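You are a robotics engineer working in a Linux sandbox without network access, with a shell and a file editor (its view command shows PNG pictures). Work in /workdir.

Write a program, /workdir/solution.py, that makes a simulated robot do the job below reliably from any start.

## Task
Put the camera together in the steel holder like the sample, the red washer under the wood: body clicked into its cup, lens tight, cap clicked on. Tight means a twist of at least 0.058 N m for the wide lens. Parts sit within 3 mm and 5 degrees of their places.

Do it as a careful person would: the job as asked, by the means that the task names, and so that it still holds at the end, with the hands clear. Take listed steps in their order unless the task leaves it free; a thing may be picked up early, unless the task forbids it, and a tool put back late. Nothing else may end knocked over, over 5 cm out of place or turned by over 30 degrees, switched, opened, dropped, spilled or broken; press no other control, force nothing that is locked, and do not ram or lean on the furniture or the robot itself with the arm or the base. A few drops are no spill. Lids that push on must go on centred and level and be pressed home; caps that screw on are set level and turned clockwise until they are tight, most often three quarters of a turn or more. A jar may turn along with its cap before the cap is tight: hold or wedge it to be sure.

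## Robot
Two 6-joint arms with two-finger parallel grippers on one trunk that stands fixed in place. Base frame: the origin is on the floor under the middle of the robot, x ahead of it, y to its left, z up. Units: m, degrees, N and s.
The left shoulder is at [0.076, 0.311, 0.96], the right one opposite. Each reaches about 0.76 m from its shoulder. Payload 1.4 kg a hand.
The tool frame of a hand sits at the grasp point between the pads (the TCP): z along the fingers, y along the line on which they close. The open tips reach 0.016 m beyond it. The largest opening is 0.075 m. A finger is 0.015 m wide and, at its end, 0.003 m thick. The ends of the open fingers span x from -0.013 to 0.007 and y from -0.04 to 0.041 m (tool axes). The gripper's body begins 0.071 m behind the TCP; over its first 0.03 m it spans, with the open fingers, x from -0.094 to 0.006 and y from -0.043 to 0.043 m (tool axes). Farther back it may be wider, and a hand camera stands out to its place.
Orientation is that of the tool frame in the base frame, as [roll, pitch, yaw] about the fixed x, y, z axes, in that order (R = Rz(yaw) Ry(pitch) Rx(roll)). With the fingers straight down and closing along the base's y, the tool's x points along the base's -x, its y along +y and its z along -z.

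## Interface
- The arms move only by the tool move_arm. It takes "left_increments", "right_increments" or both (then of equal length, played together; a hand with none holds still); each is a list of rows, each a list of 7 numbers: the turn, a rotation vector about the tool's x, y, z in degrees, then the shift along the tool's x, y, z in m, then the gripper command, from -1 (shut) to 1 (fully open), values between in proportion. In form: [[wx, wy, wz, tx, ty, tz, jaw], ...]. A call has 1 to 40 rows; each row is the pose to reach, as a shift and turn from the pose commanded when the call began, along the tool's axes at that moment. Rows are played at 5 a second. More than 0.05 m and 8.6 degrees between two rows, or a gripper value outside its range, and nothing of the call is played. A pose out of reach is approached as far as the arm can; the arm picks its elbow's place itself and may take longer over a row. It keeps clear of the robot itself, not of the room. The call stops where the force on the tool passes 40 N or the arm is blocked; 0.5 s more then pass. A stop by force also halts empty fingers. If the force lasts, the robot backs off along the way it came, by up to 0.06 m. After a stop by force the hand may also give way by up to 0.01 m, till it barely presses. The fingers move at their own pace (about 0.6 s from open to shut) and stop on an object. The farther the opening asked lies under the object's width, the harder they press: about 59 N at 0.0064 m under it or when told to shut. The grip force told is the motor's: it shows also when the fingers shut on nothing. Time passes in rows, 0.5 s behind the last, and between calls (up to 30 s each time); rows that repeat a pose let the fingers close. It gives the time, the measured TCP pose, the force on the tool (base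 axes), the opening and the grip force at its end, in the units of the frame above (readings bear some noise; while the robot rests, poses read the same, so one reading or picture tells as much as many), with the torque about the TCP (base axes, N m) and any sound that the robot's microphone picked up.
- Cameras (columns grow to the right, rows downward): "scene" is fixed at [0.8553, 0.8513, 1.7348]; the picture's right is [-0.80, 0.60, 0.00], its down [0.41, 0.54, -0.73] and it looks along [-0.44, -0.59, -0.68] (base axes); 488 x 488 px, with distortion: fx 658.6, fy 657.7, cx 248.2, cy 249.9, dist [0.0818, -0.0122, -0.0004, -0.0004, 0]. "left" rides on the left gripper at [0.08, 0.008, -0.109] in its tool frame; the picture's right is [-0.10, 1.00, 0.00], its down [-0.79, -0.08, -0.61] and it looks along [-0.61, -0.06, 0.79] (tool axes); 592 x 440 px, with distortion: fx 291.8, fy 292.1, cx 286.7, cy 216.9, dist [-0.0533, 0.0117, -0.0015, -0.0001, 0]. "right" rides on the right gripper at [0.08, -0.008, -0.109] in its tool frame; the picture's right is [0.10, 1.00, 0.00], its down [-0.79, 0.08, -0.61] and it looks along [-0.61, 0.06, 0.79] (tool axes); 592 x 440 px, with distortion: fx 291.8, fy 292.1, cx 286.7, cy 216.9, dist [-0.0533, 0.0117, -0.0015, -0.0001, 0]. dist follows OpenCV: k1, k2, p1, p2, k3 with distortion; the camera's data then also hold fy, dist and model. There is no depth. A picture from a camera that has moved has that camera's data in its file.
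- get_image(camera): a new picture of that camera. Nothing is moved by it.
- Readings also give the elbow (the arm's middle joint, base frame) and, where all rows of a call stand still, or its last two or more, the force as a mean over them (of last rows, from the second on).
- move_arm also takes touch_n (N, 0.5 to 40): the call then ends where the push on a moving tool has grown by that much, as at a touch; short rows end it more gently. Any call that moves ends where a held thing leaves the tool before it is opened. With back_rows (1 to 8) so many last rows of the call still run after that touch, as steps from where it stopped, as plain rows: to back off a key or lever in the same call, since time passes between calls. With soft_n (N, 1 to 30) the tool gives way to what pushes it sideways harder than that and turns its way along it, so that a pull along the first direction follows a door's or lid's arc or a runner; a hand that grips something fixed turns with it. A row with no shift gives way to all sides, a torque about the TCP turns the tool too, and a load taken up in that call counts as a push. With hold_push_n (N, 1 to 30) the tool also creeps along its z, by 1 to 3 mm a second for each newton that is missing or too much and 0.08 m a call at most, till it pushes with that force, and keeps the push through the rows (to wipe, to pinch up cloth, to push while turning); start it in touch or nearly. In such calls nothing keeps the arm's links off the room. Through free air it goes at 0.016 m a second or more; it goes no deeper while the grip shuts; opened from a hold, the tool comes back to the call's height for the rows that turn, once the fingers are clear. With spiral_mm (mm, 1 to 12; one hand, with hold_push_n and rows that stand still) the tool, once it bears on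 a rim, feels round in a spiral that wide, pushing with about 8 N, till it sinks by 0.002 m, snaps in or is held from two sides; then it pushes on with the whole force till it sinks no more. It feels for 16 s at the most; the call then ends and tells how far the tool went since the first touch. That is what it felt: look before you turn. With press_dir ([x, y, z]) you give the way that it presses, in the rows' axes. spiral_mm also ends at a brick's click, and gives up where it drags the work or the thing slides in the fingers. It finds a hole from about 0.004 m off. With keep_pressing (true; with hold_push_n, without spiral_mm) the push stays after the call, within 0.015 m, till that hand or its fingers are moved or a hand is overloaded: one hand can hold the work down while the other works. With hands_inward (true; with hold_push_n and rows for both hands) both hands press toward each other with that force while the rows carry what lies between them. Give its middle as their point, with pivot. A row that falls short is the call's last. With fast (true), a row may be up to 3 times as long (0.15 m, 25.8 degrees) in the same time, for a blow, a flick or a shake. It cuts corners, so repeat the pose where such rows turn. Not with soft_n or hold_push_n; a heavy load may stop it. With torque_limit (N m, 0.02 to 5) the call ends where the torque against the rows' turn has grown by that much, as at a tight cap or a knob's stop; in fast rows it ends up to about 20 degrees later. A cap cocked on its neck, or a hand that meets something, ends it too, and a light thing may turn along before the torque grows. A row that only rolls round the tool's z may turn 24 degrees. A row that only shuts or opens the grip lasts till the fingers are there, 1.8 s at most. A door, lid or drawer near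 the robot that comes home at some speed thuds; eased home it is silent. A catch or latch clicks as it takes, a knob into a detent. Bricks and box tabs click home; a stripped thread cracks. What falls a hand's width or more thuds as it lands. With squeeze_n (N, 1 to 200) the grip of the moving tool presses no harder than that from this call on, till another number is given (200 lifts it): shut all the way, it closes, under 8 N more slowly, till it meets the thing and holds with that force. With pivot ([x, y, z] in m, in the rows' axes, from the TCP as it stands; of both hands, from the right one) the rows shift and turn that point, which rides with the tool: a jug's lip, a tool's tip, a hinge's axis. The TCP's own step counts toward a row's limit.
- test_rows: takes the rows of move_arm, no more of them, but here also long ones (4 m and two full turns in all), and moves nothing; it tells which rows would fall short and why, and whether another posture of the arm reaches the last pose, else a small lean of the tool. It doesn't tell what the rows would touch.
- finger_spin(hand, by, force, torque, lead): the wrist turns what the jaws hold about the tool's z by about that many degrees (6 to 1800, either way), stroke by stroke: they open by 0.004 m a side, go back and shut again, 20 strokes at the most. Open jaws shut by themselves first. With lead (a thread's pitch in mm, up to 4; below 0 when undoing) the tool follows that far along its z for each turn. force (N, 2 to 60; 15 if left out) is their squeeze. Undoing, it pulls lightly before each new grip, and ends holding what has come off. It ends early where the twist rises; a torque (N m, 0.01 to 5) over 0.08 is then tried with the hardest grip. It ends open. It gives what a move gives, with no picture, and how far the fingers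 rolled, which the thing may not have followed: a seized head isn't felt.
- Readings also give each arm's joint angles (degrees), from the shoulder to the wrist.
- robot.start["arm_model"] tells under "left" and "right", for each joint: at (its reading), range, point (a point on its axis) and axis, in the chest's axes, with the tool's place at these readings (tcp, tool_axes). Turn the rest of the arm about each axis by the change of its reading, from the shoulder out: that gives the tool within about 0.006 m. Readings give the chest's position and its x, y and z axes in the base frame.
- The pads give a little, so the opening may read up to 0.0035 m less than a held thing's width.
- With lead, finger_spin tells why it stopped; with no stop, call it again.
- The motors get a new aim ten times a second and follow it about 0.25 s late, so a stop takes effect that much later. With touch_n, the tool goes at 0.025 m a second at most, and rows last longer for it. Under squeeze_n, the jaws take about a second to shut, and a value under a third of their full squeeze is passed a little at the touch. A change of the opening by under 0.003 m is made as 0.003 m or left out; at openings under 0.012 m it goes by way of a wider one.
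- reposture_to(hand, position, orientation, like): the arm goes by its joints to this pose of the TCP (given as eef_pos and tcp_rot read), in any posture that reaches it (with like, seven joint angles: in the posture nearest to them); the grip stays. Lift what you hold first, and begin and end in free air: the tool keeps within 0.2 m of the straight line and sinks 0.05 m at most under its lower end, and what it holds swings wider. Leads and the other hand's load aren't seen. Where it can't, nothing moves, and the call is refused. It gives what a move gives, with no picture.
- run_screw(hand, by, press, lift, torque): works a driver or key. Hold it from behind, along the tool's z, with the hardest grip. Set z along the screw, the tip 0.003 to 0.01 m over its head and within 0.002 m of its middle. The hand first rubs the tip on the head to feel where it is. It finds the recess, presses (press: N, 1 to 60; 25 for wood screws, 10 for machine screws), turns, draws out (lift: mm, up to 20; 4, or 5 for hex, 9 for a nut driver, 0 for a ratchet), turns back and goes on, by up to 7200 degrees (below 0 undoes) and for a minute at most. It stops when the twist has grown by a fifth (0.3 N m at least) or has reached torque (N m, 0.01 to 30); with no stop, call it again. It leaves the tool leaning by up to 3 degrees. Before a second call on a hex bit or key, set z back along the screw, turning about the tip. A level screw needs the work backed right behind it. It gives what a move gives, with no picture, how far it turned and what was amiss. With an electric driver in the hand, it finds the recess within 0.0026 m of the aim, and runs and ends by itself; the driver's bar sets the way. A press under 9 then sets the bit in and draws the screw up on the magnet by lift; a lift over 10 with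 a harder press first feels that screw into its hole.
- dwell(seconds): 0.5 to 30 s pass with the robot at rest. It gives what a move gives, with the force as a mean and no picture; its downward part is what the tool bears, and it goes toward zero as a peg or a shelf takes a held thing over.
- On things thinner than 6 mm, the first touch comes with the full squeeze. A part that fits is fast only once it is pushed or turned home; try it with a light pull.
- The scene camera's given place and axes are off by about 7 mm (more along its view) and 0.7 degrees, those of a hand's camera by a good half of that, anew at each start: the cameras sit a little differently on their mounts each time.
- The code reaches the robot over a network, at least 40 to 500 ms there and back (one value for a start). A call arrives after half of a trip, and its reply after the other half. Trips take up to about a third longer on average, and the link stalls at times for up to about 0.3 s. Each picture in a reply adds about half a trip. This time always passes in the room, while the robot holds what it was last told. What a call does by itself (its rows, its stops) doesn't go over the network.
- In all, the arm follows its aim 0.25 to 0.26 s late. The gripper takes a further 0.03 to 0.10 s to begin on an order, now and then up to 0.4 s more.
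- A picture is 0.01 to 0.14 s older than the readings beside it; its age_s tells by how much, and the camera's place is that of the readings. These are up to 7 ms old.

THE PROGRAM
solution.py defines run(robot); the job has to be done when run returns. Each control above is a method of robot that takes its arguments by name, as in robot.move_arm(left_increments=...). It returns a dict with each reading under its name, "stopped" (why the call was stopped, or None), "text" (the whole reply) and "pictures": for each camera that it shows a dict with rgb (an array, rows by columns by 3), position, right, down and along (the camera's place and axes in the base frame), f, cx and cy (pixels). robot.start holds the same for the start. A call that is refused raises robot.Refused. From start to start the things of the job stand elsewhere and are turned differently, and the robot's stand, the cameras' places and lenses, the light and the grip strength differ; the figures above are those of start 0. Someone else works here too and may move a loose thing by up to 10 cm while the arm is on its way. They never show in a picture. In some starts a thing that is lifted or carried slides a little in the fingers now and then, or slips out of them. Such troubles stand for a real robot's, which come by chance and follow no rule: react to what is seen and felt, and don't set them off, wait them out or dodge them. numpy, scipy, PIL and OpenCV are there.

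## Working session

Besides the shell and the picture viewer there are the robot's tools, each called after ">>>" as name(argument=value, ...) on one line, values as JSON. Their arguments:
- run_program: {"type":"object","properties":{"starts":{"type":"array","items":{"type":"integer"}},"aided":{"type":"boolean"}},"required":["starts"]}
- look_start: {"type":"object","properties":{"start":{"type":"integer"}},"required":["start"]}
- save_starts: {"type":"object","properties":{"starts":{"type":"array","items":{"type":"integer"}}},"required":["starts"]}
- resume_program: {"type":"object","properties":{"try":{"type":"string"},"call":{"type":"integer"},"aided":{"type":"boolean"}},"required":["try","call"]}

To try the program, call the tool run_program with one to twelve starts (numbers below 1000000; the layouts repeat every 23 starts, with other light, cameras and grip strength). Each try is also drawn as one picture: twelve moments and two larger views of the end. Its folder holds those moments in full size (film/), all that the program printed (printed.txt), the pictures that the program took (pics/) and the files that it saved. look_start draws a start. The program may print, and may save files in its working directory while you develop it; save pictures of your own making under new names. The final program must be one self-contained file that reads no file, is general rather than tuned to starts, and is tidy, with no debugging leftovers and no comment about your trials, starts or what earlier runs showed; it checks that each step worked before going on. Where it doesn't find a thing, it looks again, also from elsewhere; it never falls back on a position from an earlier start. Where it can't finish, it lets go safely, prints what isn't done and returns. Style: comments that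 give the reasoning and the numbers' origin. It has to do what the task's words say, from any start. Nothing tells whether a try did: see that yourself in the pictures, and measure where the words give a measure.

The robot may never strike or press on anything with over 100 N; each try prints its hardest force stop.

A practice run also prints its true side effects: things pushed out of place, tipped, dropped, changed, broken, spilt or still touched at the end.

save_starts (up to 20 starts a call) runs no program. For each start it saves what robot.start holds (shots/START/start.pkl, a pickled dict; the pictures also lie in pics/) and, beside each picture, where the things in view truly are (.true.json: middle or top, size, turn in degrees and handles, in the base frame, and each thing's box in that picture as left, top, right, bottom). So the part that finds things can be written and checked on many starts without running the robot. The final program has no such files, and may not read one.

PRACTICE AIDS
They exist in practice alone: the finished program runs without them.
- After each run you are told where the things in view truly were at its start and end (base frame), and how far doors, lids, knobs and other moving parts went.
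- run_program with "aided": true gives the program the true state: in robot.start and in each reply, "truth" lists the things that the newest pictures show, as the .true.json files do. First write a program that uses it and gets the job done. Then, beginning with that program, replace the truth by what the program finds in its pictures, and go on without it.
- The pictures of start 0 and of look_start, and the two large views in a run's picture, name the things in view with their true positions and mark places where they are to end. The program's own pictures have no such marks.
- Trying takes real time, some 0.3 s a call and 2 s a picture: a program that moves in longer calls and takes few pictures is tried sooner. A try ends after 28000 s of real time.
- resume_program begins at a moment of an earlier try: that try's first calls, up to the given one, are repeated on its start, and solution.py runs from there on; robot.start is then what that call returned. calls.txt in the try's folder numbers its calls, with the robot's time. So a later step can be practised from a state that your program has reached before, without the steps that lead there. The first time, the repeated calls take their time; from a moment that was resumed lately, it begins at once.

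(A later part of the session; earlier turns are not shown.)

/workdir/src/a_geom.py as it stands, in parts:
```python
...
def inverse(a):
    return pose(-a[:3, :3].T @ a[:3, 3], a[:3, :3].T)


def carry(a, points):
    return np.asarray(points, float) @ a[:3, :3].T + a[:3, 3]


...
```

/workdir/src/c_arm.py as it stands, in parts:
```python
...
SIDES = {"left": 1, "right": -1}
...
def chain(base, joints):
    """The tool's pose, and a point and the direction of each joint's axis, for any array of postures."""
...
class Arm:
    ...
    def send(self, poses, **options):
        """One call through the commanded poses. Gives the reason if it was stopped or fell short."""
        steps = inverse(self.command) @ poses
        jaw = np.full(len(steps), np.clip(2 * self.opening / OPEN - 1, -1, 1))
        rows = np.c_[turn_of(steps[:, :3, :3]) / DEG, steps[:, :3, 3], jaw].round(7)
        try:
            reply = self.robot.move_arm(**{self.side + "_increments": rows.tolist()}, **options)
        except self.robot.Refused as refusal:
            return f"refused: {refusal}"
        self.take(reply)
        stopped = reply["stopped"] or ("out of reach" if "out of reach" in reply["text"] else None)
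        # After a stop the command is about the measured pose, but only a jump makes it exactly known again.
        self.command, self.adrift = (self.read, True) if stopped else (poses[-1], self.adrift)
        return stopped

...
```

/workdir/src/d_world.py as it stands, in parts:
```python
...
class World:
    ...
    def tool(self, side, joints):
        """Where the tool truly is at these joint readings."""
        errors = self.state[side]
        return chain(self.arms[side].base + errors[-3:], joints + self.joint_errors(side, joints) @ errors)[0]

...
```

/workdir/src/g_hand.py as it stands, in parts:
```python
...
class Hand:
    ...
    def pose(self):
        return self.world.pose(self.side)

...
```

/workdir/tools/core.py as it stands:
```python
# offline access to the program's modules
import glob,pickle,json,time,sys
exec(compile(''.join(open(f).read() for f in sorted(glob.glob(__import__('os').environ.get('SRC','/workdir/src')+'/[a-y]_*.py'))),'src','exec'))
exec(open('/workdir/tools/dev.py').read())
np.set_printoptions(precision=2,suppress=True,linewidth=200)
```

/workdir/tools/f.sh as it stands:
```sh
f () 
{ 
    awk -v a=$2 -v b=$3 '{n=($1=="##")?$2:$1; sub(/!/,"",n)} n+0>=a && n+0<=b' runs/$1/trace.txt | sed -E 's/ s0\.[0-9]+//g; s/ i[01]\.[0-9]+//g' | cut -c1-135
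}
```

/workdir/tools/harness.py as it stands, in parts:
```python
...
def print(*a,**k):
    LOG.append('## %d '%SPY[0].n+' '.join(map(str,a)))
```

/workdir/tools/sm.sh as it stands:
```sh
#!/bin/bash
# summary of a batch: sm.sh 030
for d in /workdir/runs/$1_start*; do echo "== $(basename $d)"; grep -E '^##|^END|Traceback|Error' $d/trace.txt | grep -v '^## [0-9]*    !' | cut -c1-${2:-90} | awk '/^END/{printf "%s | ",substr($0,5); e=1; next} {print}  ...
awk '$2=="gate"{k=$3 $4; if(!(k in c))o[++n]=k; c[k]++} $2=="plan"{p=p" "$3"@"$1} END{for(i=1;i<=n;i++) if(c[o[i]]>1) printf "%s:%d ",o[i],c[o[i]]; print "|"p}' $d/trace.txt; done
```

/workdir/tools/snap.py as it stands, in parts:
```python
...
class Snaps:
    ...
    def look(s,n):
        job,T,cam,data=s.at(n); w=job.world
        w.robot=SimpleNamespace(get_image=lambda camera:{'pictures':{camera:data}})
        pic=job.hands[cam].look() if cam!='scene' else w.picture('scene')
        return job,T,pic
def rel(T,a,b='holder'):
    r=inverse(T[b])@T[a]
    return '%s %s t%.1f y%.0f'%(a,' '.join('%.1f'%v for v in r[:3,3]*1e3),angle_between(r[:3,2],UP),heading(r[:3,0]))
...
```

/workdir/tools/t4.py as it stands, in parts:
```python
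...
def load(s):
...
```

>>> run_program(starts=[78,83,84,85,86,87,89,91], aided=true)

```text
start 78: the program ran to its end; ended at 1266 s after 460 calls; force stops 0; side effects: none; picture: runs/039_start78/film.png
truly, at the start (base frame, m): grooved cup middle [0.693, 0.3, 0.776], turned 75.0 degrees; red washer middle [0.54, 0.315, 0.767], turned -90.0 degrees; door piece middle [0.495, -0.08, 0.775], turned -139.0 degrees; brass plate middle [0.635, 0.32, 0.767], turned -90.0 degrees; camera body middle [0.487, 0.159, 0.772], turned 128.0 degrees; wide lens middle [0.46, 0.37, 0.763], turned 11.0 degrees; lens cap middle [0.497, 0.083, 0.764], turned 7.0 degrees; white kit board middle [0.595, 0.11, 0.766], turned -90.0 degrees; camera sample middle [0.643, -0.08, 0.788], turned -90.0 degrees; camera holder middle [0.655, 0.11, 0.795], turned -90.0 degrees
truly, at the end (base frame, m): grooved cup middle [0.655, 0.11, 0.788], turned 54.0 degrees; door piece middle [0.655, 0.11, 0.833], turned -91.0 degrees; brass plate middle [0.655, 0.11, 0.852], turned 177.0 degrees; wide lens middle [0.655, 0.11, 0.862], turned -153.0 degrees; lens cap middle [0.655, 0.11, 0.87], turned -62.0 degrees
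truly, parts that move: left mouse button turns from 0 (shut) to 2 (open) degrees: -0 at the start, -0 to -0 on the way, -0 at the end; right mouse button turns from 0 (shut) to 2 (open) degrees: -0 at the start, -0 to -0 on the way, -0 at the end; right control key slides from 0 (shut) to 2 (open) mm: -0 at the start, -0 to -0 on the way, -0 at the end; right alt key slides from 0 (shut) to 2 (open) mm: -0 at the start, -0 to -0 on the way, -0 at the end; space key slides from 0 (shut) to 2 (open) mm: -0 at the start, -0 to -0 on the way, -0 at the end; camera antenna turns from 0 (shut) to 90 (open) degrees: 1.3 at the start, 1.3 to 1.3 on the way, 1.3 at the end; down arrow key slides from 0 (shut) to 2 (open) mm: -0 at the start, -0 to -0 on the way, -0 at the end; power bank button slides from 0 (shut) to 2 (open) mm: -0 at the start, -0 to -0 on the way, -0 at the end
done 7 calls 460 lost 0

start 83: the program ran to its end; ended at 1710 s after 660 calls; force stops 0; side effects: none; picture: runs/039_start83/film.png
truly, at the start (base frame, m): grooved cup middle [0.421, 0.101, 0.776], turned 9.0 degrees; red washer middle [0.49, 0.265, 0.767], turned -90.0 degrees; door piece middle [0.447, -0.165, 0.775], turned -138.0 degrees; brass plate middle [0.585, 0.27, 0.767], turned -90.0 degrees; camera body middle [0.589, 0.348, 0.772], turned 155.0 degrees; wide lens middle [0.527, 0.179, 0.766], turned 150.0 degrees; lens cap middle [0.412, 0.199, 0.761], turned -69.0 degrees; white kit board middle [0.545, 0.06, 0.766], turned -90.0 degrees; camera sample middle [0.593, -0.13, 0.788], turned -90.0 degrees; camera holder middle [0.605, 0.06, 0.795], turned -90.0 degrees
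truly, at the end (base frame, m): grooved cup middle [0.606, 0.06, 0.788], turned -32.0 degrees; door piece middle [0.606, 0.059, 0.833], turned 89.0 degrees; brass plate middle [0.606, 0.059, 0.852], turned -73.0 degrees; wide lens middle [0.606, 0.06, 0.862], turned 49.0 degrees; lens cap middle [0.606, 0.06, 0.868], turned 180.0 degrees
truly, parts that move: left mouse button turns from 0 (shut) to 2 (open) degrees: -0 at the start, -0 to -0 on the way, -0 at the end; right mouse button turns from 0 (shut) to 2 (open) degrees: -0 at the start, -0 to -0 on the way, -0 at the end; camera antenna turns from 0 (shut) to 90 (open) degrees: 1.3 at the start, 1.3 to 1.3 on the way, 1.3 at the end; left arrow key slides from 0 (shut) to 2 (open) mm: -0 at the start, -0 to -0 on the way, -0 at the end; right control key slides from 0 (shut) to 2 (open) mm: -0 at the start, -0 to -0 on the way, -0 at the end; focus ring turns from 0 (shut) to 120 (open) degrees: 60 at the start, 60 to 60 on the way, 60 at the end; power bank button slides from 0 (shut) to 2 (open) mm: -0 at the start, -0 to -0 on the way, -0 at the end; space key slides from 0 (shut) to 2 (open) mm: -0 at the start, -0 to -0 on the way, -0 at the end
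done 7 calls 660 lost 1

start 84: the program ran to its end; ended at 1318 s after 445 calls; force stops 0; side effects: none; picture: runs/039_start84/film.png
truly, at the start (base frame, m): grooved cup middle [0.516, 0.183, 0.776], turned 155.0 degrees; red washer middle [0.39, 0.265, 0.767], turned -90.0 degrees; door piece middle [0.338, -0.16, 0.775], turned -133.0 degrees; brass plate middle [0.485, 0.27, 0.767], turned -90.0 degrees; camera body middle [0.444, 0.19, 0.772], turned 178.0 degrees; wide lens middle [0.342, 0.169, 0.766], turned -4.0 degrees; lens cap middle [0.346, 0.016, 0.764], turned -164.0 degrees; camera sample middle [0.493, -0.13, 0.788], turned -90.0 degrees; white kit board middle [0.445, 0.06, 0.766], turned -90.0 degrees; camera holder middle [0.505, 0.06, 0.795], turned -90.0 degrees; left mouse button middle [0.587, 0.469, 0.763], turned to -0.0 degrees (shut 0.0, open 2.0); computer mouse middle [0.612, 0.45, 0.762], turned 120.0 degrees; right mouse button middle [0.607, 0.482, 0.763], turned to -0.0 degrees (shut 0.0, open 2.0); camera antenna middle [0.738, 0.2, 0.817], turned to 1.3 degrees (shut 0.0, open 90.0)
truly, at the end (base frame, m): grooved cup middle [0.505, 0.061, 0.788], turned 137.0 degrees; door piece middle [0.505, 0.061, 0.833], turned -92.0 degrees; brass plate middle [0.505, 0.06, 0.852], turned 171.0 degrees; wide lens middle [0.505, 0.061, 0.862], turned -139.0 degrees; lens cap middle [0.505, 0.061, 0.868], turned -120.0 degrees; memory card middle [0.614, -0.511, 0.752], turned -75.0 degrees; parts tray middle [0.615, -0.51, 0.755], turned -90.0 degrees; camera sample middle [0.493, -0.13, 0.788], turned -90.0 degrees
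truly, parts that move: left mouse button turns from 0 (shut) to 2 (open) degrees: -0 at the start, -0 to -0 on the way, -0 at the end; right mouse button turns from 0 (shut) to 2 (open) degrees: -0 at the start, -0 to -0 on the way, -0 at the end; camera antenna turns from 0 (shut) to 90 (open) degrees: 1.3 at the start, 1.3 to 1.3 on the way, 1.3 at the end; left alt key slides from 0 (shut) to 2 (open) mm: -0 at the start, -0 to -0 on the way, -0 at the end; down arrow key slides from 0 (shut) to 2 (open) mm: -0 at the start, -0 to -0 on the way, -0 at the end; focus ring turns from 0 (shut) to 120 (open) degrees: 60 at the start, 60 to 60 on the way, 60 at the end; power bank button slides from 0 (shut) to 2 (open) mm: -0 at the start, -0 to -0 on the way, -0 at the end; right arrow key slides from 0 (shut) to 2 (open) mm: -0 at the start, -0 to -0 on the way, -0 at the end
done 7 calls 445 lost 1

start 85: the program ran to its end; ended at 1677 s after 524 calls; force stops 0; side effects: none; picture: runs/039_start85/film.png
truly, at the start (base frame, m): grooved cup middle [0.477, 0.022, 0.776], turned 27.0 degrees; red washer middle [0.44, 0.115, 0.767], turned -90.0 degrees; door piece middle [0.401, -0.284, 0.775], turned 104.0 degrees; brass plate middle [0.535, 0.12, 0.767], turned -90.0 degrees; camera body middle [0.48, -0.065, 0.772], turned -45.0 degrees; wide lens middle [0.4, -0.153, 0.766], turned 37.0 degrees; lens cap middle [0.384, 0.068, 0.764], turned -8.0 degrees; white kit board middle [0.495, -0.09, 0.766], turned -90.0 degrees; camera sample middle [0.543, -0.28, 0.788], turned -90.0 degrees; camera holder middle [0.555, -0.09, 0.795], turned -90.0 degrees; left mouse button middle [0.637, 0.319, 0.763], turned to -0.0 degrees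 (shut 0.0, open 2.0); left control key middle [0.654, 0.508, 0.759], slid to -0.0 (shut 0.0, open 0.002)
truly, at the end (base frame, m): grooved cup middle [0.556, -0.09, 0.788], turned -20.0 degrees; door piece middle [0.555, -0.09, 0.833], turned -92.0 degrees; brass plate middle [0.555, -0.09, 0.852], turned -138.0 degrees; wide lens middle [0.556, -0.09, 0.862], turned 28.0 degrees; lens cap middle [0.556, -0.09, 0.868], turned 73.0 degrees; camera sample middle [0.543, -0.28, 0.788], turned -90.0 degrees
truly, parts that move: left mouse button turns from 0 (shut) to 2 (open) degrees: -0 at the start, -0 to -0 on the way, -0 at the end; left control key slides from 0 (shut) to 2 (open) mm: -0 at the start, -0 to -0 on the way, -0 at the end; right mouse button turns from 0 (shut) to 2 (open) degrees: -0 at the start, -0 to -0 on the way, -0 at the end; down arrow key slides from 0 (shut) to 2 (open) mm: -0 at the start, -0 to -0 on the way, -0 at the end; right control key slides from 0 (shut) to 2 (open) mm: -0 at the start, -0 to -0 on the way, -0 at the end; left arrow key slides from 0 (shut) to 2 (open) mm: -0 at the start, -0 to -0 on the way, -0 at the end; scroll wheel turns from 0 (shut) to 360 (open) degrees: -0 at the start, -0 to -0 on the way, -0 at the end; camera antenna turns from 0 (shut) to 90 (open) degrees: 1.3 at the start, 1.3 to 1.3 on the way, 1.3 at the end
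done 7 calls 524 lost 2

start 86: the program ran to its end; ended at 1337 s after 476 calls; force stops 0; side effects: none; picture: runs/039_start86/film.png
truly, at the start (base frame, m): grooved cup middle [0.324, 0.025, 0.776], turned -19.0 degrees; red washer middle [0.39, 0.265, 0.767], turned -90.0 degrees; door piece middle [0.383, -0.09, 0.775], turned -90.0 degrees; brass plate middle [0.485, 0.27, 0.767], turned -90.0 degrees; camera body middle [0.397, 0.368, 0.769], turned -136.0 degrees; wide lens middle [0.414, 0.133, 0.766], turned -80.0 degrees; lens cap middle [0.433, 0.19, 0.764], turned 84.0 degrees; white kit board middle [0.445, 0.06, 0.766], turned -90.0 degrees; camera sample middle [0.493, -0.13, 0.788], turned -90.0 degrees; camera holder middle [0.505, 0.06, 0.795], turned -90.0 degrees; left mouse button middle [0.587, 0.469, 0.763], turned to -0.0 degrees (shut 0.0, open 2.0); computer mouse middle [0.612, 0.45, 0.762], turned 120.0 degrees; right mouse button middle [0.607, 0.482, 0.763], turned to -0.0 degrees (shut 0.0, open 2.0); camera antenna middle [0.738, 0.2, 0.817], turned to 1.3 degrees (shut 0.0, open 90.0); fisheye lens middle [0.751, 0.208, 0.835], turned -90.0 degrees
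truly, at the end (base frame, m): door piece middle [0.505, 0.06, 0.833], turned -92.0 degrees; brass plate middle [0.505, 0.06, 0.852], turned -55.0 degrees; wide lens middle [0.505, 0.06, 0.862], turned -54.0 degrees; lens cap middle [0.505, 0.059, 0.87], turned 74.0 degrees; memory card middle [0.614, -0.511, 0.752], turned -75.0 degrees; parts tray middle [0.615, -0.51, 0.755], turned -90.0 degrees; camera sample middle [0.493, -0.13, 0.788], turned -90.0 degrees
truly, parts that move: left mouse button turns from 0 (shut) to 2 (open) degrees: -0 at the start, -0 to -0 on the way, -0 at the end; right mouse button turns from 0 (shut) to 2 (open) degrees: -0 at the start, -0 to -0 on the way, -0 at the end; camera antenna turns from 0 (shut) to 90 (open) degrees: 1.3 at the start, 1.3 to 1.3 on the way, 1.3 at the end; down arrow key slides from 0 (shut) to 2 (open) mm: -0 at the start, -0 to -0 on the way, -0 at the end; scroll wheel turns from 0 (shut) to 360 (open) degrees: -0 at the start, -0 to -0 on the way, -0 at the end; focus ring turns from 0 (shut) to 120 (open) degrees: 60 at the start, 60 to 60 on the way, 60 at the end; power bank button slides from 0 (shut) to 2 (open) mm: -0 at the start, -0 to -0 on the way, -0 at the end; space key slides from 0 (shut) to 2 (open) mm: -0 at the start, -0 to -0 on the way, -0 at the end
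done 7 calls 476 lost 2

start 87: the program ran to its end; ended at 1456 s after 443 calls; force stops 0; side effects: none; picture: runs/039_start87/film.png
truly, at the start (base frame, m): grooved cup middle [0.383, -0.019, 0.776], turned 91.0 degrees; red washer middle [0.44, 0.215, 0.767], turned -90.0 degrees; door piece middle [0.433, -0.14, 0.775], turned -90.0 degrees; brass plate middle [0.535, 0.22, 0.767], turned -90.0 degrees; camera body middle [0.53, 0.153, 0.772], turned 98.0 degrees; wide lens middle [0.467, 0.034, 0.766], turned -7.0 degrees; lens cap middle [0.516, 0.302, 0.764], turned 158.0 degrees; white kit board middle [0.495, 0.01, 0.766], turned -90.0 degrees; camera sample middle [0.543, -0.18, 0.788], turned -90.0 degrees; camera holder middle [0.555, 0.01, 0.795], turned -90.0 degrees
truly, at the end (base frame, m): door piece middle [0.555, 0.008, 0.833], turned -91.0 degrees; brass plate middle [0.555, 0.009, 0.852], turned -29.0 degrees; wide lens middle [0.555, 0.009, 0.862], turned -9.0 degrees; lens cap middle [0.555, 0.009, 0.87], turned 98.0 degrees; camera sample middle [0.543, -0.18, 0.788], turned -90.0 degrees
truly, parts that move: left mouse button turns from 0 (shut) to 2 (open) degrees: -0 at the start, -0 to -0 on the way, -0 at the end; right mouse button turns from 0 (shut) to 2 (open) degrees: -0 at the start, -0 to -0 on the way, -0 at the end; down arrow key slides from 0 (shut) to 2 (open) mm: -0 at the start, -0 to -0 on the way, -0 at the end; right control key slides from 0 (shut) to 2 (open) mm: -0 at the start, -0 to -0 on the way, -0 at the end; left arrow key slides from 0 (shut) to 2 (open) mm: -0 at the start, -0 to -0 on the way, -0 at the end; scroll wheel turns from 0 (shut) to 360 (open) degrees: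 -0 at the start, -0 to -0 on the way, -0 at the end; camera antenna turns from 0 (shut) to 90 (open) degrees: 1.3 at the start, 1.3 to 1.3 on the way, 1.3 at the end; focus ring turns from 0 (shut) to 120 (open) degrees: 60 at the start, 60 to 60 on the way, 60 at the end
done 7 calls 443 lost 1

start 89: the program ran to its end; ended at 1175 s after 438 calls; force stops 0; side effects: none; picture: runs/039_start89/film.png
truly, at the start (base frame, m): grooved cup middle [0.563, 0.332, 0.776], turned -100.0 degrees; red washer middle [0.49, 0.265, 0.767], turned -90.0 degrees; door piece middle [0.437, -0.068, 0.775], turned -135.0 degrees; brass plate middle [0.585, 0.27, 0.767], turned -90.0 degrees; camera body middle [0.434, 0.236, 0.772], turned 38.0 degrees; wide lens middle [0.62, 0.353, 0.766], turned 26.0 degrees; lens cap middle [0.437, 0.152, 0.764], turned -113.0 degrees; white kit board middle [0.545, 0.06, 0.766], turned -90.0 degrees; camera holder middle [0.605, 0.06, 0.795], turned -90.0 degrees; camera sample middle [0.593, -0.13, 0.788], turned -90.0 degrees
truly, at the end (base frame, m): grooved cup middle [0.605, 0.059, 0.788], turned -155.0 degrees; door piece middle [0.604, 0.059, 0.833], turned 88.0 degrees; brass plate middle [0.605, 0.06, 0.852], turned -64.0 degrees; wide lens middle [0.605, 0.059, 0.862], turned -9.0 degrees; lens cap middle [0.605, 0.059, 0.87], turned -145.0 degrees
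truly, parts that move: left mouse button turns from 0 (shut) to 2 (open) degrees: -0 at the start, -0 to -0 on the way, -0 at the end; right mouse button turns from 0 (shut) to 2 (open) degrees: -0 at the start, -0 to -0 on the way, -0 at the end; camera antenna turns from 0 (shut) to 90 (open) degrees: 1.3 at the start, 1.3 to 1.3 on the way, 1.3 at the end; left arrow key slides from 0 (shut) to 2 (open) mm: -0 at the start, -0 to -0 on the way, -0 at the end; right control key slides from 0 (shut) to 2 (open) mm: -0 at the start, -0 to -0 on the way, -0 at the end; right alt key slides from 0 (shut) to 2 (open) mm: -0 at the start, -0 to -0 on the way, -0 at the end; power bank button slides from 0 (shut) to 2 (open) mm: -0 at the start, -0 to -0 on the way, -0 at the end; space key slides from 0 (shut) to 2 (open) mm: -0 at the start, -0 to -0 on the way, -0 at the end
done 7 calls 438 lost 0

start 91: the program ran to its end; ended at 1456 s after 517 calls; force stops 0; side effects: none; picture: runs/039_start91/film.png
truly, at the start (base frame, m): grooved cup middle [0.491, 0.387, 0.765], turned -174.0 degrees; red washer middle [0.49, 0.265, 0.767], turned -90.0 degrees; door piece middle [0.436, -0.163, 0.775], turned 112.0 degrees; brass plate middle [0.585, 0.27, 0.767], turned -90.0 degrees; camera body middle [0.63, 0.183, 0.772], turned 152.0 degrees; wide lens middle [0.446, 0.148, 0.766], turned -140.0 degrees; lens cap middle [0.444, -0.018, 0.764], turned 123.0 degrees; white kit board middle [0.545, 0.06, 0.766], turned -90.0 degrees; camera sample middle [0.593, -0.13, 0.788], turned -90.0 degrees
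truly, at the end (base frame, m): door piece middle [0.605, 0.06, 0.833], turned -91.0 degrees; brass plate middle [0.606, 0.06, 0.852], turned -60.0 degrees; wide lens middle [0.605, 0.059, 0.862], turned 108.0 degrees; lens cap middle [0.606, 0.06, 0.87], turned 86.0 degrees
truly, parts that move: left mouse button turns from 0 (shut) to 2 (open) degrees: -0 at the start, -0 to -0 on the way, -0 at the end; right mouse button turns from 0 (shut) to 2 (open) degrees: -0 at the start, -0 to -0 on the way, -0 at the end; left arrow key slides from 0 (shut) to 2 (open) mm: -0 at the start, -0 to -0 on the way, -0 at the end; right control key slides from 0 (shut) to 2 (open) mm: -0 at the start, -0 to -0 on the way, -0 at the end; right arrow key slides from 0 (shut) to 2 (open) mm: -0 at the start, -0 to -0 on the way, -0 at the end; right alt key slides from 0 (shut) to 2 (open) mm: -0 at the start, -0 to -0 on the way, -0 at the end; camera antenna turns from 0 (shut) to 90 (open) degrees: 1.3 at the start, 1.3 to 1.3 on the way, 1.3 at the end; focus ring turns from 0 (shut) to 120 (open) degrees: 60 at the start, 60 to 60 on the way, 60 at the end
done 7 calls 517 lost 0
```

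```bash
cd /workdir; tools/sm.sh 039 | uniq -f2 -c | cut -c5-260; grep -h travel runs/039*/trace.txt | cut -c1-80 | awk '{l=substr($6,5)+0; if(l>3)print}' | head -40
```

```text
  1 == 039_start78
  1 cup 0.0 0.0 12.0 t0 y54 | body 0.0 0.0 25.6 t0 y87 | washer 0.0 0.0 53.0 t0 y-152 | wood 0.0 0.0 57.5 t0 y-1 | plate 0.0 0.0 92.0 t0 y177 | lens 0.0 0.0 95.7 t0 y-153 | cap 0.0 0.0 106.0 t0 y-62 | 
  1 cup24.3:2 washer87.5:2 lens104:2 | cup@13 body@88 washer@137 wood@172 wood@194 plate@236 lens@274 cap@410
  1 == 039_start83
  1 ## 203 wood: stopped in row 10 (right hand): the held thing left the tool; the commanded p
  1 cup 0.0 0.0 12.0 t0 y-32 | body 0.0 0.0 25.6 t0 y87 | washer 0.0 -1.0 53.0 t0 y-178 | wood 0.0 -1.0 57.5 t0 y179 | plate 0.0 -1.0 92.0 t0 y-73 | lens 0.0 0.0 95.7 t0 y49 | cap 0.0 0.0 104.0 t0 y180 | 
  1 cup24.3:2 body29.7:2 wood87.5:2 wood74:2 lens104:8 | cup@16 body@88 body@106 washer@155 wood@190 wood@209 wood@228 plate@308 lens@361 cap@609
  1 == 039_start84
  1 ## 171 washer: the washer has slid in the fingers
  1 cup 0.0 1.0 12.0 t0 y137 | body 0.0 1.0 25.6 t0 y86 | washer 0.0 0.0 53.0 t0 y-95 | wood 0.0 1.0 57.5 t0 y-2 | plate 0.0 0.0 92.0 t0 y171 | lens 0.0 1.0 95.7 t0 y-139 | cap 0.0 1.0 104.0 t0 y-120 | 
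  1 cup24.3:2 | cup@13 body@77 washer@129 wood@177 plate@227 lens@262 cap@396
  1 == 039_start85
  1 ## 262 washer: the washer has slid in the fingers
  1 ## 291 wood: out of reach
  1 cup 1.0 0.0 12.0 t0 y-20 | body 1.0 0.0 25.6 t0 y86 | washer 0.0 -1.0 53.0 t0 y-68 | wood 0.0 0.0 57.5 t0 y-2 | plate 0.0 0.0 92.0 t0 y-138 | lens 1.0 0.0 95.7 t0 y28 | cap 1.0 0.0 104.0 t0 y73 | 
  1 washer87.5:7 | cup@13 body@83 washer@169 wood@268 wood@296 plate@330 lens@360 cap@484
  1 == 039_start86
  1 ## 25 cup: stopped in row 15 (left hand): the held thing left the tool; the commanded pose
  1 ## 269 plate: stopped in row 14 (left hand): the held thing left the tool; the commanded p
  1 cup 0.0 0.0 12.0 t0 y123 | body 0.0 0.0 25.6 t0 y86 | washer -1.0 -1.0 53.0 t0 y-91 | wood 0.0 0.0 57.5 t0 y-2 | plate 0.0 0.0 92.0 t0 y-55 | lens 0.0 0.0 95.7 t0 y-54 | cap 0.0 -1.0 106.0 t0 y74 | 
  1 cup53:2 | cup@13 cup@34 body@115 body@135 washer@184 wood@220 plate@260 plate@276 lens@307 cap@424
  1 == 039_start87
  1 ## 20 cup: the cup isn't where it was
  1 cup 0.0 -1.0 12.0 t0 y73 | body 0.0 -1.0 25.6 t0 y87 | washer -1.0 -1.0 53.0 t0 y-62 | wood 0.0 -2.0 57.5 t0 y-1 | plate 0.0 -1.0 92.0 t0 y-29 | lens 0.0 -1.0 95.7 t0 y-9 | cap 0.0 -1.0 106.0 t0 y98 | 
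  1 cup53:2 cup24.3:2 wood104:2 | cup@17 cup@27 body@89 body@109 washer@154 wood@195 plate@240 lens@272 cap@399
  1 == 039_start89
  1 cup 0.0 -1.0 12.0 t0 y-155 | body 0.0 -1.0 25.6 t0 y86 | washer 0.0 0.0 53.0 t0 y-48 | wood -1.0 -1.0 57.5 t0 y178 | plate 0.0 0.0 92.0 t0 y-64 | lens 0.0 -1.0 95.7 t0 y-9 | cap 0.0 -1.0 106.0 t0 y-145 | 
  1 cup53:2 cup24.3:2 wood87.5:2 plate104:2 | cup@18 body@101 washer@144 wood@179 wood@200 plate@247 lens@281 cap@398
  1 == 039_start91
  1 cup 0.0 -1.0 12.0 t0 y102 | body 0.0 -1.0 25.6 t0 y87 | washer 0.0 0.0 53.0 t0 y-47 | wood 0.0 0.0 57.5 t0 y-1 | plate 1.0 0.0 92.0 t0 y-60 | lens 0.0 -1.0 95.7 t0 y108 | cap 1.0 0.0 106.0 t0 y86 | 
  1 | cup@13 cup@32 body@100 body@120 washer@199 wood@237 wood@259 plate@302 lens@339 cap@473
```

```bash
cd /workdir; . tools/f.sh; f 039_start83 361 480 | grep -v END | grep -v gate | sed -E 's/\[w([0-9.]+)\]/\1/g' | cut -c1-110; f 039_start85 180 330 | grep -v END | grep -v gate | sed -E 's/\[w([0-9.]+)\]/\1/g' | cut -c1-110
```

```text
361 inspect plate 1.57 [-0.3  0.5 -1.1  0.   0.   0. ] T: -1.0 0.0 92.0 t0 y-70 E: -0.5 -0.5 92.1 t0 y-1
361 plan lens left final c2.4 w30 take(h23 l50) put(h-15 l49)
363 take lens 1.48 T: -78.0 119.0 -0.3 t0 y150 E: -78.9 118.5 0.3 t0 y0
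365 take lens 1.42 T: -78.0 119.0 -0.3 t0 y150 E: -79.0 118.8 0.3 t0 y0
367 take lens 1.35 T: -78.0 119.0 -0.3 t0 y150 E: -78.7 118.8 0.3 t1 y-0
373 held lens 1.37 1.28 T: -74.1 116.9 28.7 t1 y151 E: -74.4 116.6 29.0 t2 y23
374 watch -19.1 0.22 73.5
378 held lens 2.75 2.58 2.61 T: 2.7 -1.1 114.7 t2 y113 E: 3.7 -1.1 115.0 t3 y-15
385 held lens 2.59 2.41 2.42 T: 0.7 0.9 107.7 t2 y112 E: 0.3 0.9 107.9 t1 y-15
390 held lens 2.51 2.32 1.86 T: 1.7 -0.1 108.7 t2 y112 E: 1.8 0.3 109.7 t1 y-16
398 held lens 2.48 2.32 1.89 T: 1.6 -0.2 109.7 t3 y112 E: 1.6 -0.4 110.0 t1 y-16
403 held lens 2.50 2.32 2.09 T: 1.6 -0.2 109.7 t3 y112 E: 1.3 -0.3 110.0 t2 y-16
406 held lens 2.72 2.52 2.55 T: 1.6 0.8 103.7 t3 y112 E: 1.7 1.2 104.0 t2 y-16
410 held lens 2.68 2.48 2.53 T: 2.6 -1.2 103.7 t3 y112 E: 3.2 -0.6 103.7 t2 y-16
413 held lens 2.58 2.38 2.29 T: 4.6 -1.2 106.7 t3 y112 E: 4.8 -1.1 106.8 t2 y-16
419 held lens 2.53 2.34 2.38 T: 1.6 -0.2 108.7 t3 y112 E: 1.6 -0.1 108.6 t2 y-16
422 held lens 2.66 2.48 2.55 T: 2.6 -0.2 103.7 t3 y112 E: 2.6 0.1 103.9 t2 y-16
426 held lens 2.60 2.44 2.50 T: 4.6 -1.2 103.7 t3 y112 E: 5.0 -0.8 104.3 t1 y-16
429 held lens 2.60 2.41 2.43 T: 6.6 -1.2 107.7 t3 y112 E: 6.9 -1.2 107.6 t1 y-16
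437 held lens 2.50 2.01 2.10 T: 2.6 -0.2 108.7 t3 y112 E: 3.3 0.0 109.3 t2 y-16
445 held lens 2.47 2.27 2.04 T: 2.6 -0.2 108.7 t3 y111 E: 3.1 -0.2 109.2 t2 y-17
449 held lens 2.46 2.27 2.06 T: 2.6 -0.2 108.7 t3 y111 E: 2.7 -0.4 109.1 t2 y-18
452 held lens 2.65 2.45 2.47 T: 3.6 -0.2 103.7 t3 y111 E: 4.4 -0.3 104.1 t2 y-18
456 held lens 2.55 2.37 2.37 T: 9.7 -1.1 103.7 t2 y111 E: 9.8 -1.3 104.5 t1 y-17
459 held lens 2.57 2.37 2.44 T: 10.7 -1.1 106.7 t2 y111 E: 11.1 -1.4 107.4 t1 y-17
466 held lens 2.43 2.24 2.32 T: -1.3 -1.1 108.7 t2 y111 E: -1.0 -1.1 108.5 t1 y-18
474 held lens 2.43 2.17 2.33 T: 0.7 -0.1 108.7 t2 y111 E: 0.5 0.2 109.3 t1 y-18
478 held lens 2.55 2.40 2.44 T: -1.4 -0.1 107.7 t3 y110 E: -0.7 -0.1 107.8 t2 y-18
182 held washer 1.52 1.42 T: -115.0 205.0 31.0 t1 y-90 E: -115.0 205.8 31.5 t1 y45
183 watch 52.9 0.22 -38.4
187 held washer 2.54 2.35 2.40 T: 0.0 -1.0 113.0 t1 y-83 E: -1.1 -2.3 113.2 t2 y52
190 held washer 2.50 2.33 2.33 T: 2.1 1.0 107.0 t2 y-83 E: 1.1 0.6 107.2 t0 y52
193 held washer 2.35 2.18 2.19 T: 2.0 1.0 99.0 t1 y-83 E: 0.4 0.4 99.5 t1 y52
199 held washer 2.35 2.16 1.96 T: 2.1 2.0 91.0 t2 y-83 E: 1.1 0.7 91.7 t0 y52
202 held washer 2.34 2.17 1.94 T: 2.1 1.0 87.0 t2 y-83 E: 0.8 0.9 86.6 t1 y52
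206 held washer 2.32 2.14 1.85 T: 3.1 4.0 88.0 t2 y-83 E: 1.8 3.4 87.6 t0 y52
209 held washer 2.31 2.13 1.95 T: 3.1 4.0 90.0 t2 y-83 E: 1.9 3.7 89.9 t0 y52
215 held washer 2.13 1.92 1.84 T: 1.1 3.0 92.0 t2 y-83 E: 0.2 1.9 92.3 t0 y52
218 held washer 2.14 1.93 1.78 T: 2.1 2.0 91.0 t2 y-83 E: 0.5 1.0 92.0 t0 y52
221 held washer 2.20 2.05 1.87 T: 2.1 2.0 88.0 t2 y-83 E: 1.0 1.5 88.0 t0 y52
225 held washer 2.18 2.01 1.87 T: 3.1 4.0 88.0 t2 y-83 E: 1.8 2.9 88.4 t1 y52
228 held washer 2.11 1.91 1.78 T: 4.1 4.0 88.0 t2 y-83 E: 1.9 2.6 89.1 t1 y52
233 held washer 1.95 1.78 1.73 T: 4.1 2.0 91.0 t2 y-83 E: 6.4 -2.0 91.7 t1 y52
237 held washer 2.07 1.93 1.68 T: 0.1 5.0 91.0 t2 y-82 E: -2.9 3.5 90.8 t1 y53
241 held washer 1.94 1.77 1.74 T: 3.1 2.0 90.0 t2 y-83 E: 1.4 1.2 91.3 t1 y53
244 held washer 2.00 1.89 1.75 T: 3.1 3.0 88.0 t2 y-82 E: 1.1 1.2 88.7 t1 y53
248 held washer 1.93 1.84 1.84 T: 4.1 4.0 89.0 t2 y-82 E: 6.9 -1.2 89.2 t1 y54
251 held washer 1.87 1.68 1.64 T: 4.1 4.0 90.0 t3 y-82 E: 3.3 3.6 91.3 t2 y53
255 held washer 1.81 1.65 1.52 T: 0.0 2.0 91.0 t1 y-83 E: -1.3 0.9 91.9 t0 y52
258 held washer 1.92 1.80 1.79 T: -1.0 2.0 86.0 t1 y-83 E: -2.0 0.6 86.8 t1 y52
262 held washer 1.93 2.03 1.97 T: 0.0 4.0 84.0 t1 y-83 E: 4.8 -1.3 82.0 t8 y53
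## 262 washer: the washer has slid in the fingers
268 inspect washer 1.61 [-0.6 -0.3 -1.3  0.   0.   0. ] T: 0.0 0.0 53.0 t0 y-66 E: 0.2 -0.0 53.4 t0 y0
268 plan wood right final c1.8 w50 take(h-77 l40) put(h89 l40)
271 take wood 1.30 T: -155.0 -194.0 -0.5 t0 y-166 E: -153.9 -197.2 0.6 t1 y14
273 take wood 1.32 T: -155.0 -194.0 -0.5 t0 y-166 E: -154.3 -197.0 0.6 t1 y14
275 take wood 1.18 T: -155.0 -194.0 -0.5 t0 y-166 E: -154.5 -197.1 0.5 t0 y14
278 held wood 1.43 1.33 T: -154.0 -194.0 25.5 t0 y-166 E: -153.7 -196.8 25.1 t1 y-166
281 watch -80.6 0.22 1.67
   !283 left hand out of reach, approached as far as the arm can: row 17 (row 17: the arm would meet the other
284 watch -80.6 0.26 1.67
   !285 left hand out of reach, approached as far as the arm can: row 1 (row 1: the arm would meet the other a
286 watch -80.6 0.30 1.67
   !287 left hand out of reach, approached as far as the arm can: row 3 (row 3: the arm would meet the other a
290 held wood 2.86 2.66 2.64 T: 1.6 -2.0 111.5 t2 y-1 E: 1.6 -3.1 113.0 t2 y-1
   !291 right hand out of reach, approached as far as the arm can: row 1 (row 1: the arm would meet the other 
## 291 wood: out of reach
296 plan wood right final c5.9 w50 take(h88 l39) put(h90 l40)
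297 watch -79.2 0.30 1.53
   !299 left hand out of reach, approached as far as the arm can: row 17 (row 17: the arm would meet the other
302 held wood 2.77 2.59 2.57 T: -0.7 0.0 111.5 t1 y-0 E: -0.5 -0.8 112.9 t1 y-0
305 held wood 2.77 2.58 2.55 T: 0.0 1.0 109.5 t0 y0 E: 0.8 0.4 110.8 t1 y0
308 held wood 2.96 2.77 2.76 T: -1.4 0.0 95.5 t2 y-0 E: -2.0 -0.0 96.3 t2 y0
312 held wood 3.03 2.83 2.79 T: 0.0 1.0 91.5 t0 y1 E: 0.4 0.5 92.6 t1 y0
315 held wood 2.98 2.78 2.76 T: 0.0 1.0 90.5 t0 y1 E: 1.1 0.6 91.1 t1 y0
318 held wood 2.99 2.81 2.79 T: -1.7 1.0 79.5 t1 y1 E: -1.2 0.4 80.7 t1 y0
321 held wood 3.08 2.90 2.80 T: 0.3 1.0 75.5 t1 y1 E: 0.3 0.7 76.3 t1 y1
324 held wood 2.97 2.82 2.75 T: -0.7 1.0 68.5 t1 y1 E: -1.2 0.6 69.7 t2 y1
330 inspect wood 1.76 [-0.   0.1 -0.3  0.   0.  -0.3] T: -1.0 0.0 57.5 t0 y0 E: -0.1 0.4 58.3 t0 y0
330 plan plate right final c3.0 w46 take(h44 l49) put(h-1 l50)
```

```bash
cd /workdir; export OMP_NUM_THREADS=1; cat > /tmp/t.py <<'E'
exec(open('/workdir/tools/snap.py').read())
def joints(o,side):
    t,s,_,e,p,sw,r=o[side+'_joint angles']; k=SIDES[side]
    return np.array([-k*t,s,e,p,k*(sw-90),k*r])
def segs(o,side):
    base=np.array([0.06,0.3*SIDES[side],0.96]); tool,pts,_=chain(base,joints(o,side))
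    return {'upper':(pts[1],pts[2]),'fore':(pts[2],pts[3]),'wrist':(pts[3],pts[4]),'hand':(pts[4],tool[:3,3]),'cam':(carry(tool,[0.08,0,-0.109]),)*2}
def d(a,b):
    s=np.linspace(0,1,25)[:,None]; A=a[0]+s*(a[1]-a[0]); B=b[0]+s*(b[1]-b[0]); return np.linalg.norm(A[:,None]-B,axis=2).min()
L=pickle.load(open('/workdir/runs/039_start85/log.pkl','rb'))
for i in (283,285,287,291,299,303,306,322):
    o=L[i-1][2]; l,r=segs(o,'left'),segs(o,'right'); D=sorted((round(d(l[a],r[b])*1e3),a,b) for a in l for b in r)
    print(i,o['left_eef_pos'],o['right_eef_pos'],D[:6],[x[40:] for x in o['text'].split('\n') if 'meet' in x])
S=Snaps('039_start83')
for n in (378,385,403,419,437,449,466,478):
    job,T,pic=S.look(n if n in S.calls else n-1); w=job.world; h=inverse(w.pose('holder'))
    print(n,'E top',carry(h@w.pose('body'),[0,0,.078])*1e3,'cup',carry(h@w.pose('cup'),[0,0,.0])*1e3,'T',rel(T,'body'),rel(T,'wood'),rel(T,'plate'))
S=Snaps('039_start85')
for n in (187,199,215,233,241,255):
    job,T,pic=S.look(n if n in S.calls else n-1); w=job.world; h=inverse(w.pose('holder'))
    print(n,'E top',carry(h@w.pose('body'),[0,0,.078])*1e3,'cup',carry(h@w.pose('cup'),[0,0,.0])*1e3,'T',rel(T,'body'),rel(T,'cup'))
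E
python3 /tmp/t.py
```

```text
283 [0.432, -0.0889, 0.9585] [0.5584, -0.0797, 0.9042] [(133, 'hand', 'hand'), (146, 'hand', 'cam'), (163, 'hand', 'fore'), (165, 'wrist', 'fore'), (175, 'hand', 'upper'), (175, 'wrist', 'upper')] ['r as the arm can: row 17 (row 17: the arm would meet the other arm; short by 0.005 m and 0.0 degrees)']
285 [0.4322, -0.0898, 0.9587] [0.5584, -0.0797, 0.9042] [(133, 'hand', 'hand'), (146, 'hand', 'cam'), (162, 'hand', 'fore'), (164, 'wrist', 'fore'), (174, 'hand', 'upper'), (174, 'wrist', 'upper')] ['r as the arm can: row 1 (row 1: the arm would meet the other arm; short by 0.005 m and 1.0 degrees)']
287 [0.4294, -0.0897, 0.9587] [0.5584, -0.0797, 0.9043] [(136, 'hand', 'hand'), (148, 'hand', 'cam'), (162, 'hand', 'fore'), (163, 'wrist', 'fore'), (173, 'hand', 'upper'), (173, 'wrist', 'upper')] ['r as the arm can: row 3 (row 3: the arm would meet the other arm; short by 0.01 m and 1.0 degrees)']
291 [0.4295, -0.0898, 0.9583] [0.5585, -0.0797, 0.9043] [(136, 'hand', 'hand'), (149, 'hand', 'cam'), (162, 'hand', 'fore'), (163, 'wrist', 'fore'), (173, 'hand', 'upper'), (173, 'wrist', 'upper')] ['ar as the arm can: row 1 (row 1: the arm would meet the other arm; short by 0.005 m and 0.0 degrees)']
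299 [0.4218, -0.0793, 0.9633] [0.5565, -0.0785, 0.9055] [(144, 'hand', 'hand'), (152, 'hand', 'cam'), (171, 'hand', 'fore'), (173, 'wrist', 'fore'), (181, 'hand', 'upper'), (181, 'wrist', 'upper')] ['r as the arm can: row 17 (row 17: the arm would meet the other arm; short by 0.016 m and 1.0 degrees)']
303 [0.4227, -0.0798, 0.9643] [0.5575, -0.078, 0.9032] [(145, 'hand', 'hand'), (152, 'hand', 'cam'), (171, 'hand', 'fore'), (174, 'wrist', 'fore'), (181, 'hand', 'upper'), (181, 'wrist', 'upper')] []
306 [0.4228, -0.0799, 0.9644] [0.5553, -0.0772, 0.8895] [(146, 'hand', 'cam'), (148, 'hand', 'hand'), (169, 'hand', 'fore'), (174, 'wrist', 'fore'), (180, 'hand', 'upper'), (180, 'wrist', 'upper')] []
322 [0.423, -0.0801, 0.9648] [0.5561, -0.0776, 0.8636] [(138, 'hand', 'cam'), (161, 'hand', 'hand'), (169, 'hand', 'fore'), (177, 'wrist', 'fore'), (180, 'hand', 'upper'), (180, 'wrist', 'upper')] []
378 E top [  0.13   0.27 104.13] cup [-0.08  0.11 12.07] T body 0.0 0.0 25.6 t0.0 y90 wood -1.0 0.0 57.5 t0.0 y-178 plate -1.0 0.0 92.0 t0.0 y-70
385 E top [  0.12   0.3  104.15] cup [-0.1   0.16 12.08] T body 0.0 0.0 25.6 t0.0 y90 wood -1.0 0.0 57.5 t0.0 y-178 plate -1.0 0.0 92.0 t0.0 y-70
403 E top [ -0.01   0.32 104.11] cup [-0.17  0.23 12.06] T body 0.0 0.0 25.6 t0.0 y90 wood -1.0 0.0 57.5 t0.0 y-178 plate -1.0 0.0 92.0 t0.0 y-70
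419 E top [  0.58  -0.07 103.78] cup [ 0.15  0.07 11.87] T body 0.0 0.0 25.6 t0.0 y90 wood -1.0 0.0 57.5 t0.0 y-179 plate 0.0 0.0 92.0 t0.0 y-71
437 E top [  0.11  -0.13 103.7 ] cup [-0.05 -0.   11.89] T body 0.0 0.0 25.6 t0.0 y90 wood -1.0 0.0 57.5 t0.0 y-179 plate -1.0 0.0 92.0 t0.0 y-71
449 E top [  0.04  -0.14 103.63] cup [-0.07  0.01 11.86] T body 0.0 0.0 25.6 t0.0 y90 wood -1.0 0.0 57.5 t0.0 y-179 plate -1.0 0.0 92.0 t0.0 y-71
466 E top [  0.19  -0.22 103.63] cup [ 0.   -0.01 11.91] T body 0.0 0.0 25.6 t0.0 y90 wood -1.0 0.0 57.5 t0.0 y-179 plate 0.0 0.0 92.0 t0.0 y-71
478 E top [  0.15  -0.22 103.55] cup [-0.01 -0.03 11.88] T body 0.0 0.0 25.6 t0.0 y90 wood -1.0 0.0 57.5 t0.0 y-179 plate 0.0 0.0 92.0 t0.0 y-71
187 E top [ -0.09   0.57 103.17] cup [ 0.01  0.23 12.05] T body 0.0 1.0 25.6 t0.0 y90 cup 0.0 1.0 12.0 t0.0 y-16
199 E top [ -0.2    0.53 103.66] cup [ 0.08  0.2  12.3 ] T body 0.0 1.0 25.6 t0.0 y90 cup 0.0 1.0 12.0 t0.0 y-16
215 E top [ -0.47   0.5  103.93] cup [ 0.04  0.1  12.33] T body 0.0 0.0 25.6 t0.0 y90 cup 0.0 0.0 12.0 t0.0 y-17
233 E top [ -0.64   0.62 104.21] cup [ 0.   -0.01 12.29] T body 0.0 1.0 25.6 t0.0 y90 cup 0.0 1.0 12.0 t0.0 y-17
241 E top [ -0.71   0.51 104.09] cup [ 0.08 -0.07 12.33] T body 1.0 1.0 25.6 t0.0 y91 cup 1.0 1.0 12.0 t0.0 y-16
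255 E top [ -0.57   0.55 104.2 ] cup [ 0.22 -0.06 12.2 ] T body 0.0 1.0 25.6 t0.0 y90 cup 0.0 1.0 12.0 t0.0 y-17
```

```bash
cd /workdir; export OMP_NUM_THREADS=1; cat > /tmp/t.py <<'E'
exec(open('/workdir/tools/snap.py').read())
def joints(o,side):
    t,s,_,e,p,sw,r=o[side+'_joint angles']; k=SIDES[side]
    return np.array([-k*t,s,e,p,k*(sw-90),k*r])
def segs(o,side):
    base=np.array([0.06,0.3*SIDES[side],0.96]); tool,pts,_=chain(base,joints(o,side))
    return {'upper':(pts[1],pts[2]),'fore':(pts[2],pts[3]),'wrist':(pts[3],pts[4]),'body':(pts[4],carry(tool,[-.044,0,-.07])),'fing':(carry(tool,[-.044,0,-.07]),tool[:3,3]),'cam':(carry(tool,[0.08,0,-0.109]),)*2}
def d(a,b):
    s=np.linspace(0,1,15)[:,None]; A=a[0]+s*(a[1]-a[0]); B=b[0]+s*(b[1]-b[0]); return np.linalg.norm(A[:,None]-B,axis=2).min()
K=['upper','fore','wrist','body','fing','cam']; free={}; met=[]
for f in sorted(glob.glob('/workdir/runs/0[23]*/log.pkl')):
    if int(f.split('/')[3][:3])<26: continue
    try: L=pickle.load(open(f,'rb'))
    except Exception: continue
    last=-99
    for i,e in enumerate(L):
        o=e[2]
        if 'left_joint angles' not in o or e[0]!='move_arm': continue
        if np.linalg.norm(np.subtract(o['left_eef_pos'],o['right_eef_pos']))>0.35: continue
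        l,r=segs(o,'left'),segs(o,'right'); D={}
        for a in K:
            for b in K: k=tuple(sorted((a,b))); D[k]=min(D.get(k,9),d(l[a],r[b]))
        if 'meet the other' in o['text']:
            if i-last>12: met.append((f.split('/')[3],i+1,D))
            last=i
        elif i-last>40:
            for k in D: free[k]=min(free.get(k,9),D[k])
print({'-'.join(k):round(v*1e3) for k,v in free.items()})
for r,i,D in met: print(r,i,[('-'.join(k),round(v*1e3),round(free[k]*1e3)) for k,v in sorted(D.items(),key=lambda kv:kv[1]-free[kv[0]])[:4]])
E
python3 /tmp/t.py
```

```text
{'upper-upper': 306, 'fore-upper': 197, 'upper-wrist': 179, 'body-upper': 179, 'fing-upper': 204, 'cam-upper': 198, 'fore-fore': 188, 'fore-wrist': 159, 'body-fore': 140, 'fing-fore': 140, 'cam-fore': 133, 'wrist-wrist': 197, 'body-wrist': 139, 'fing-wrist': 130, 'cam-wrist': 163, 'body-body': 135, 'body-fing': 101, 'body-cam': 119, 'fing-fing': 100, 'cam-fing': 103, 'cam-cam': 174}
026_start8 274 [('fore-fore', 132, 188), ('fore-wrist', 115, 159), ('wrist-wrist', 165, 197), ('cam-fing', 73, 103)]
031_start7 405 [('upper-wrist', 171, 179), ('body-upper', 171, 179), ('fore-wrist', 162, 159), ('fing-upper', 207, 204)]
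032_start1 359 [('fing-wrist', 87, 130), ('fing-fore', 122, 140), ('body-fing', 83, 101), ('cam-wrist', 150, 163)]
032_start21 246 [('fing-wrist', 104, 130), ('fing-fore', 126, 140), ('cam-wrist', 157, 163), ('body-fing', 100, 101)]
038_start85 206 [('upper-wrist', 176, 179), ('body-upper', 176, 179), ('cam-upper', 202, 198), ('fore-wrist', 166, 159)]
038_start85 228 [('upper-wrist', 174, 179), ('body-upper', 174, 179), ('cam-upper', 197, 198), ('fing-upper', 206, 204)]
038_start85 264 [('upper-wrist', 176, 179), ('body-upper', 176, 179), ('cam-upper', 203, 198), ('fing-upper', 210, 204)]
039_start85 283 [('upper-wrist', 175, 179), ('body-upper', 175, 179), ('fore-wrist', 165, 159), ('cam-upper', 203, 198)]
```

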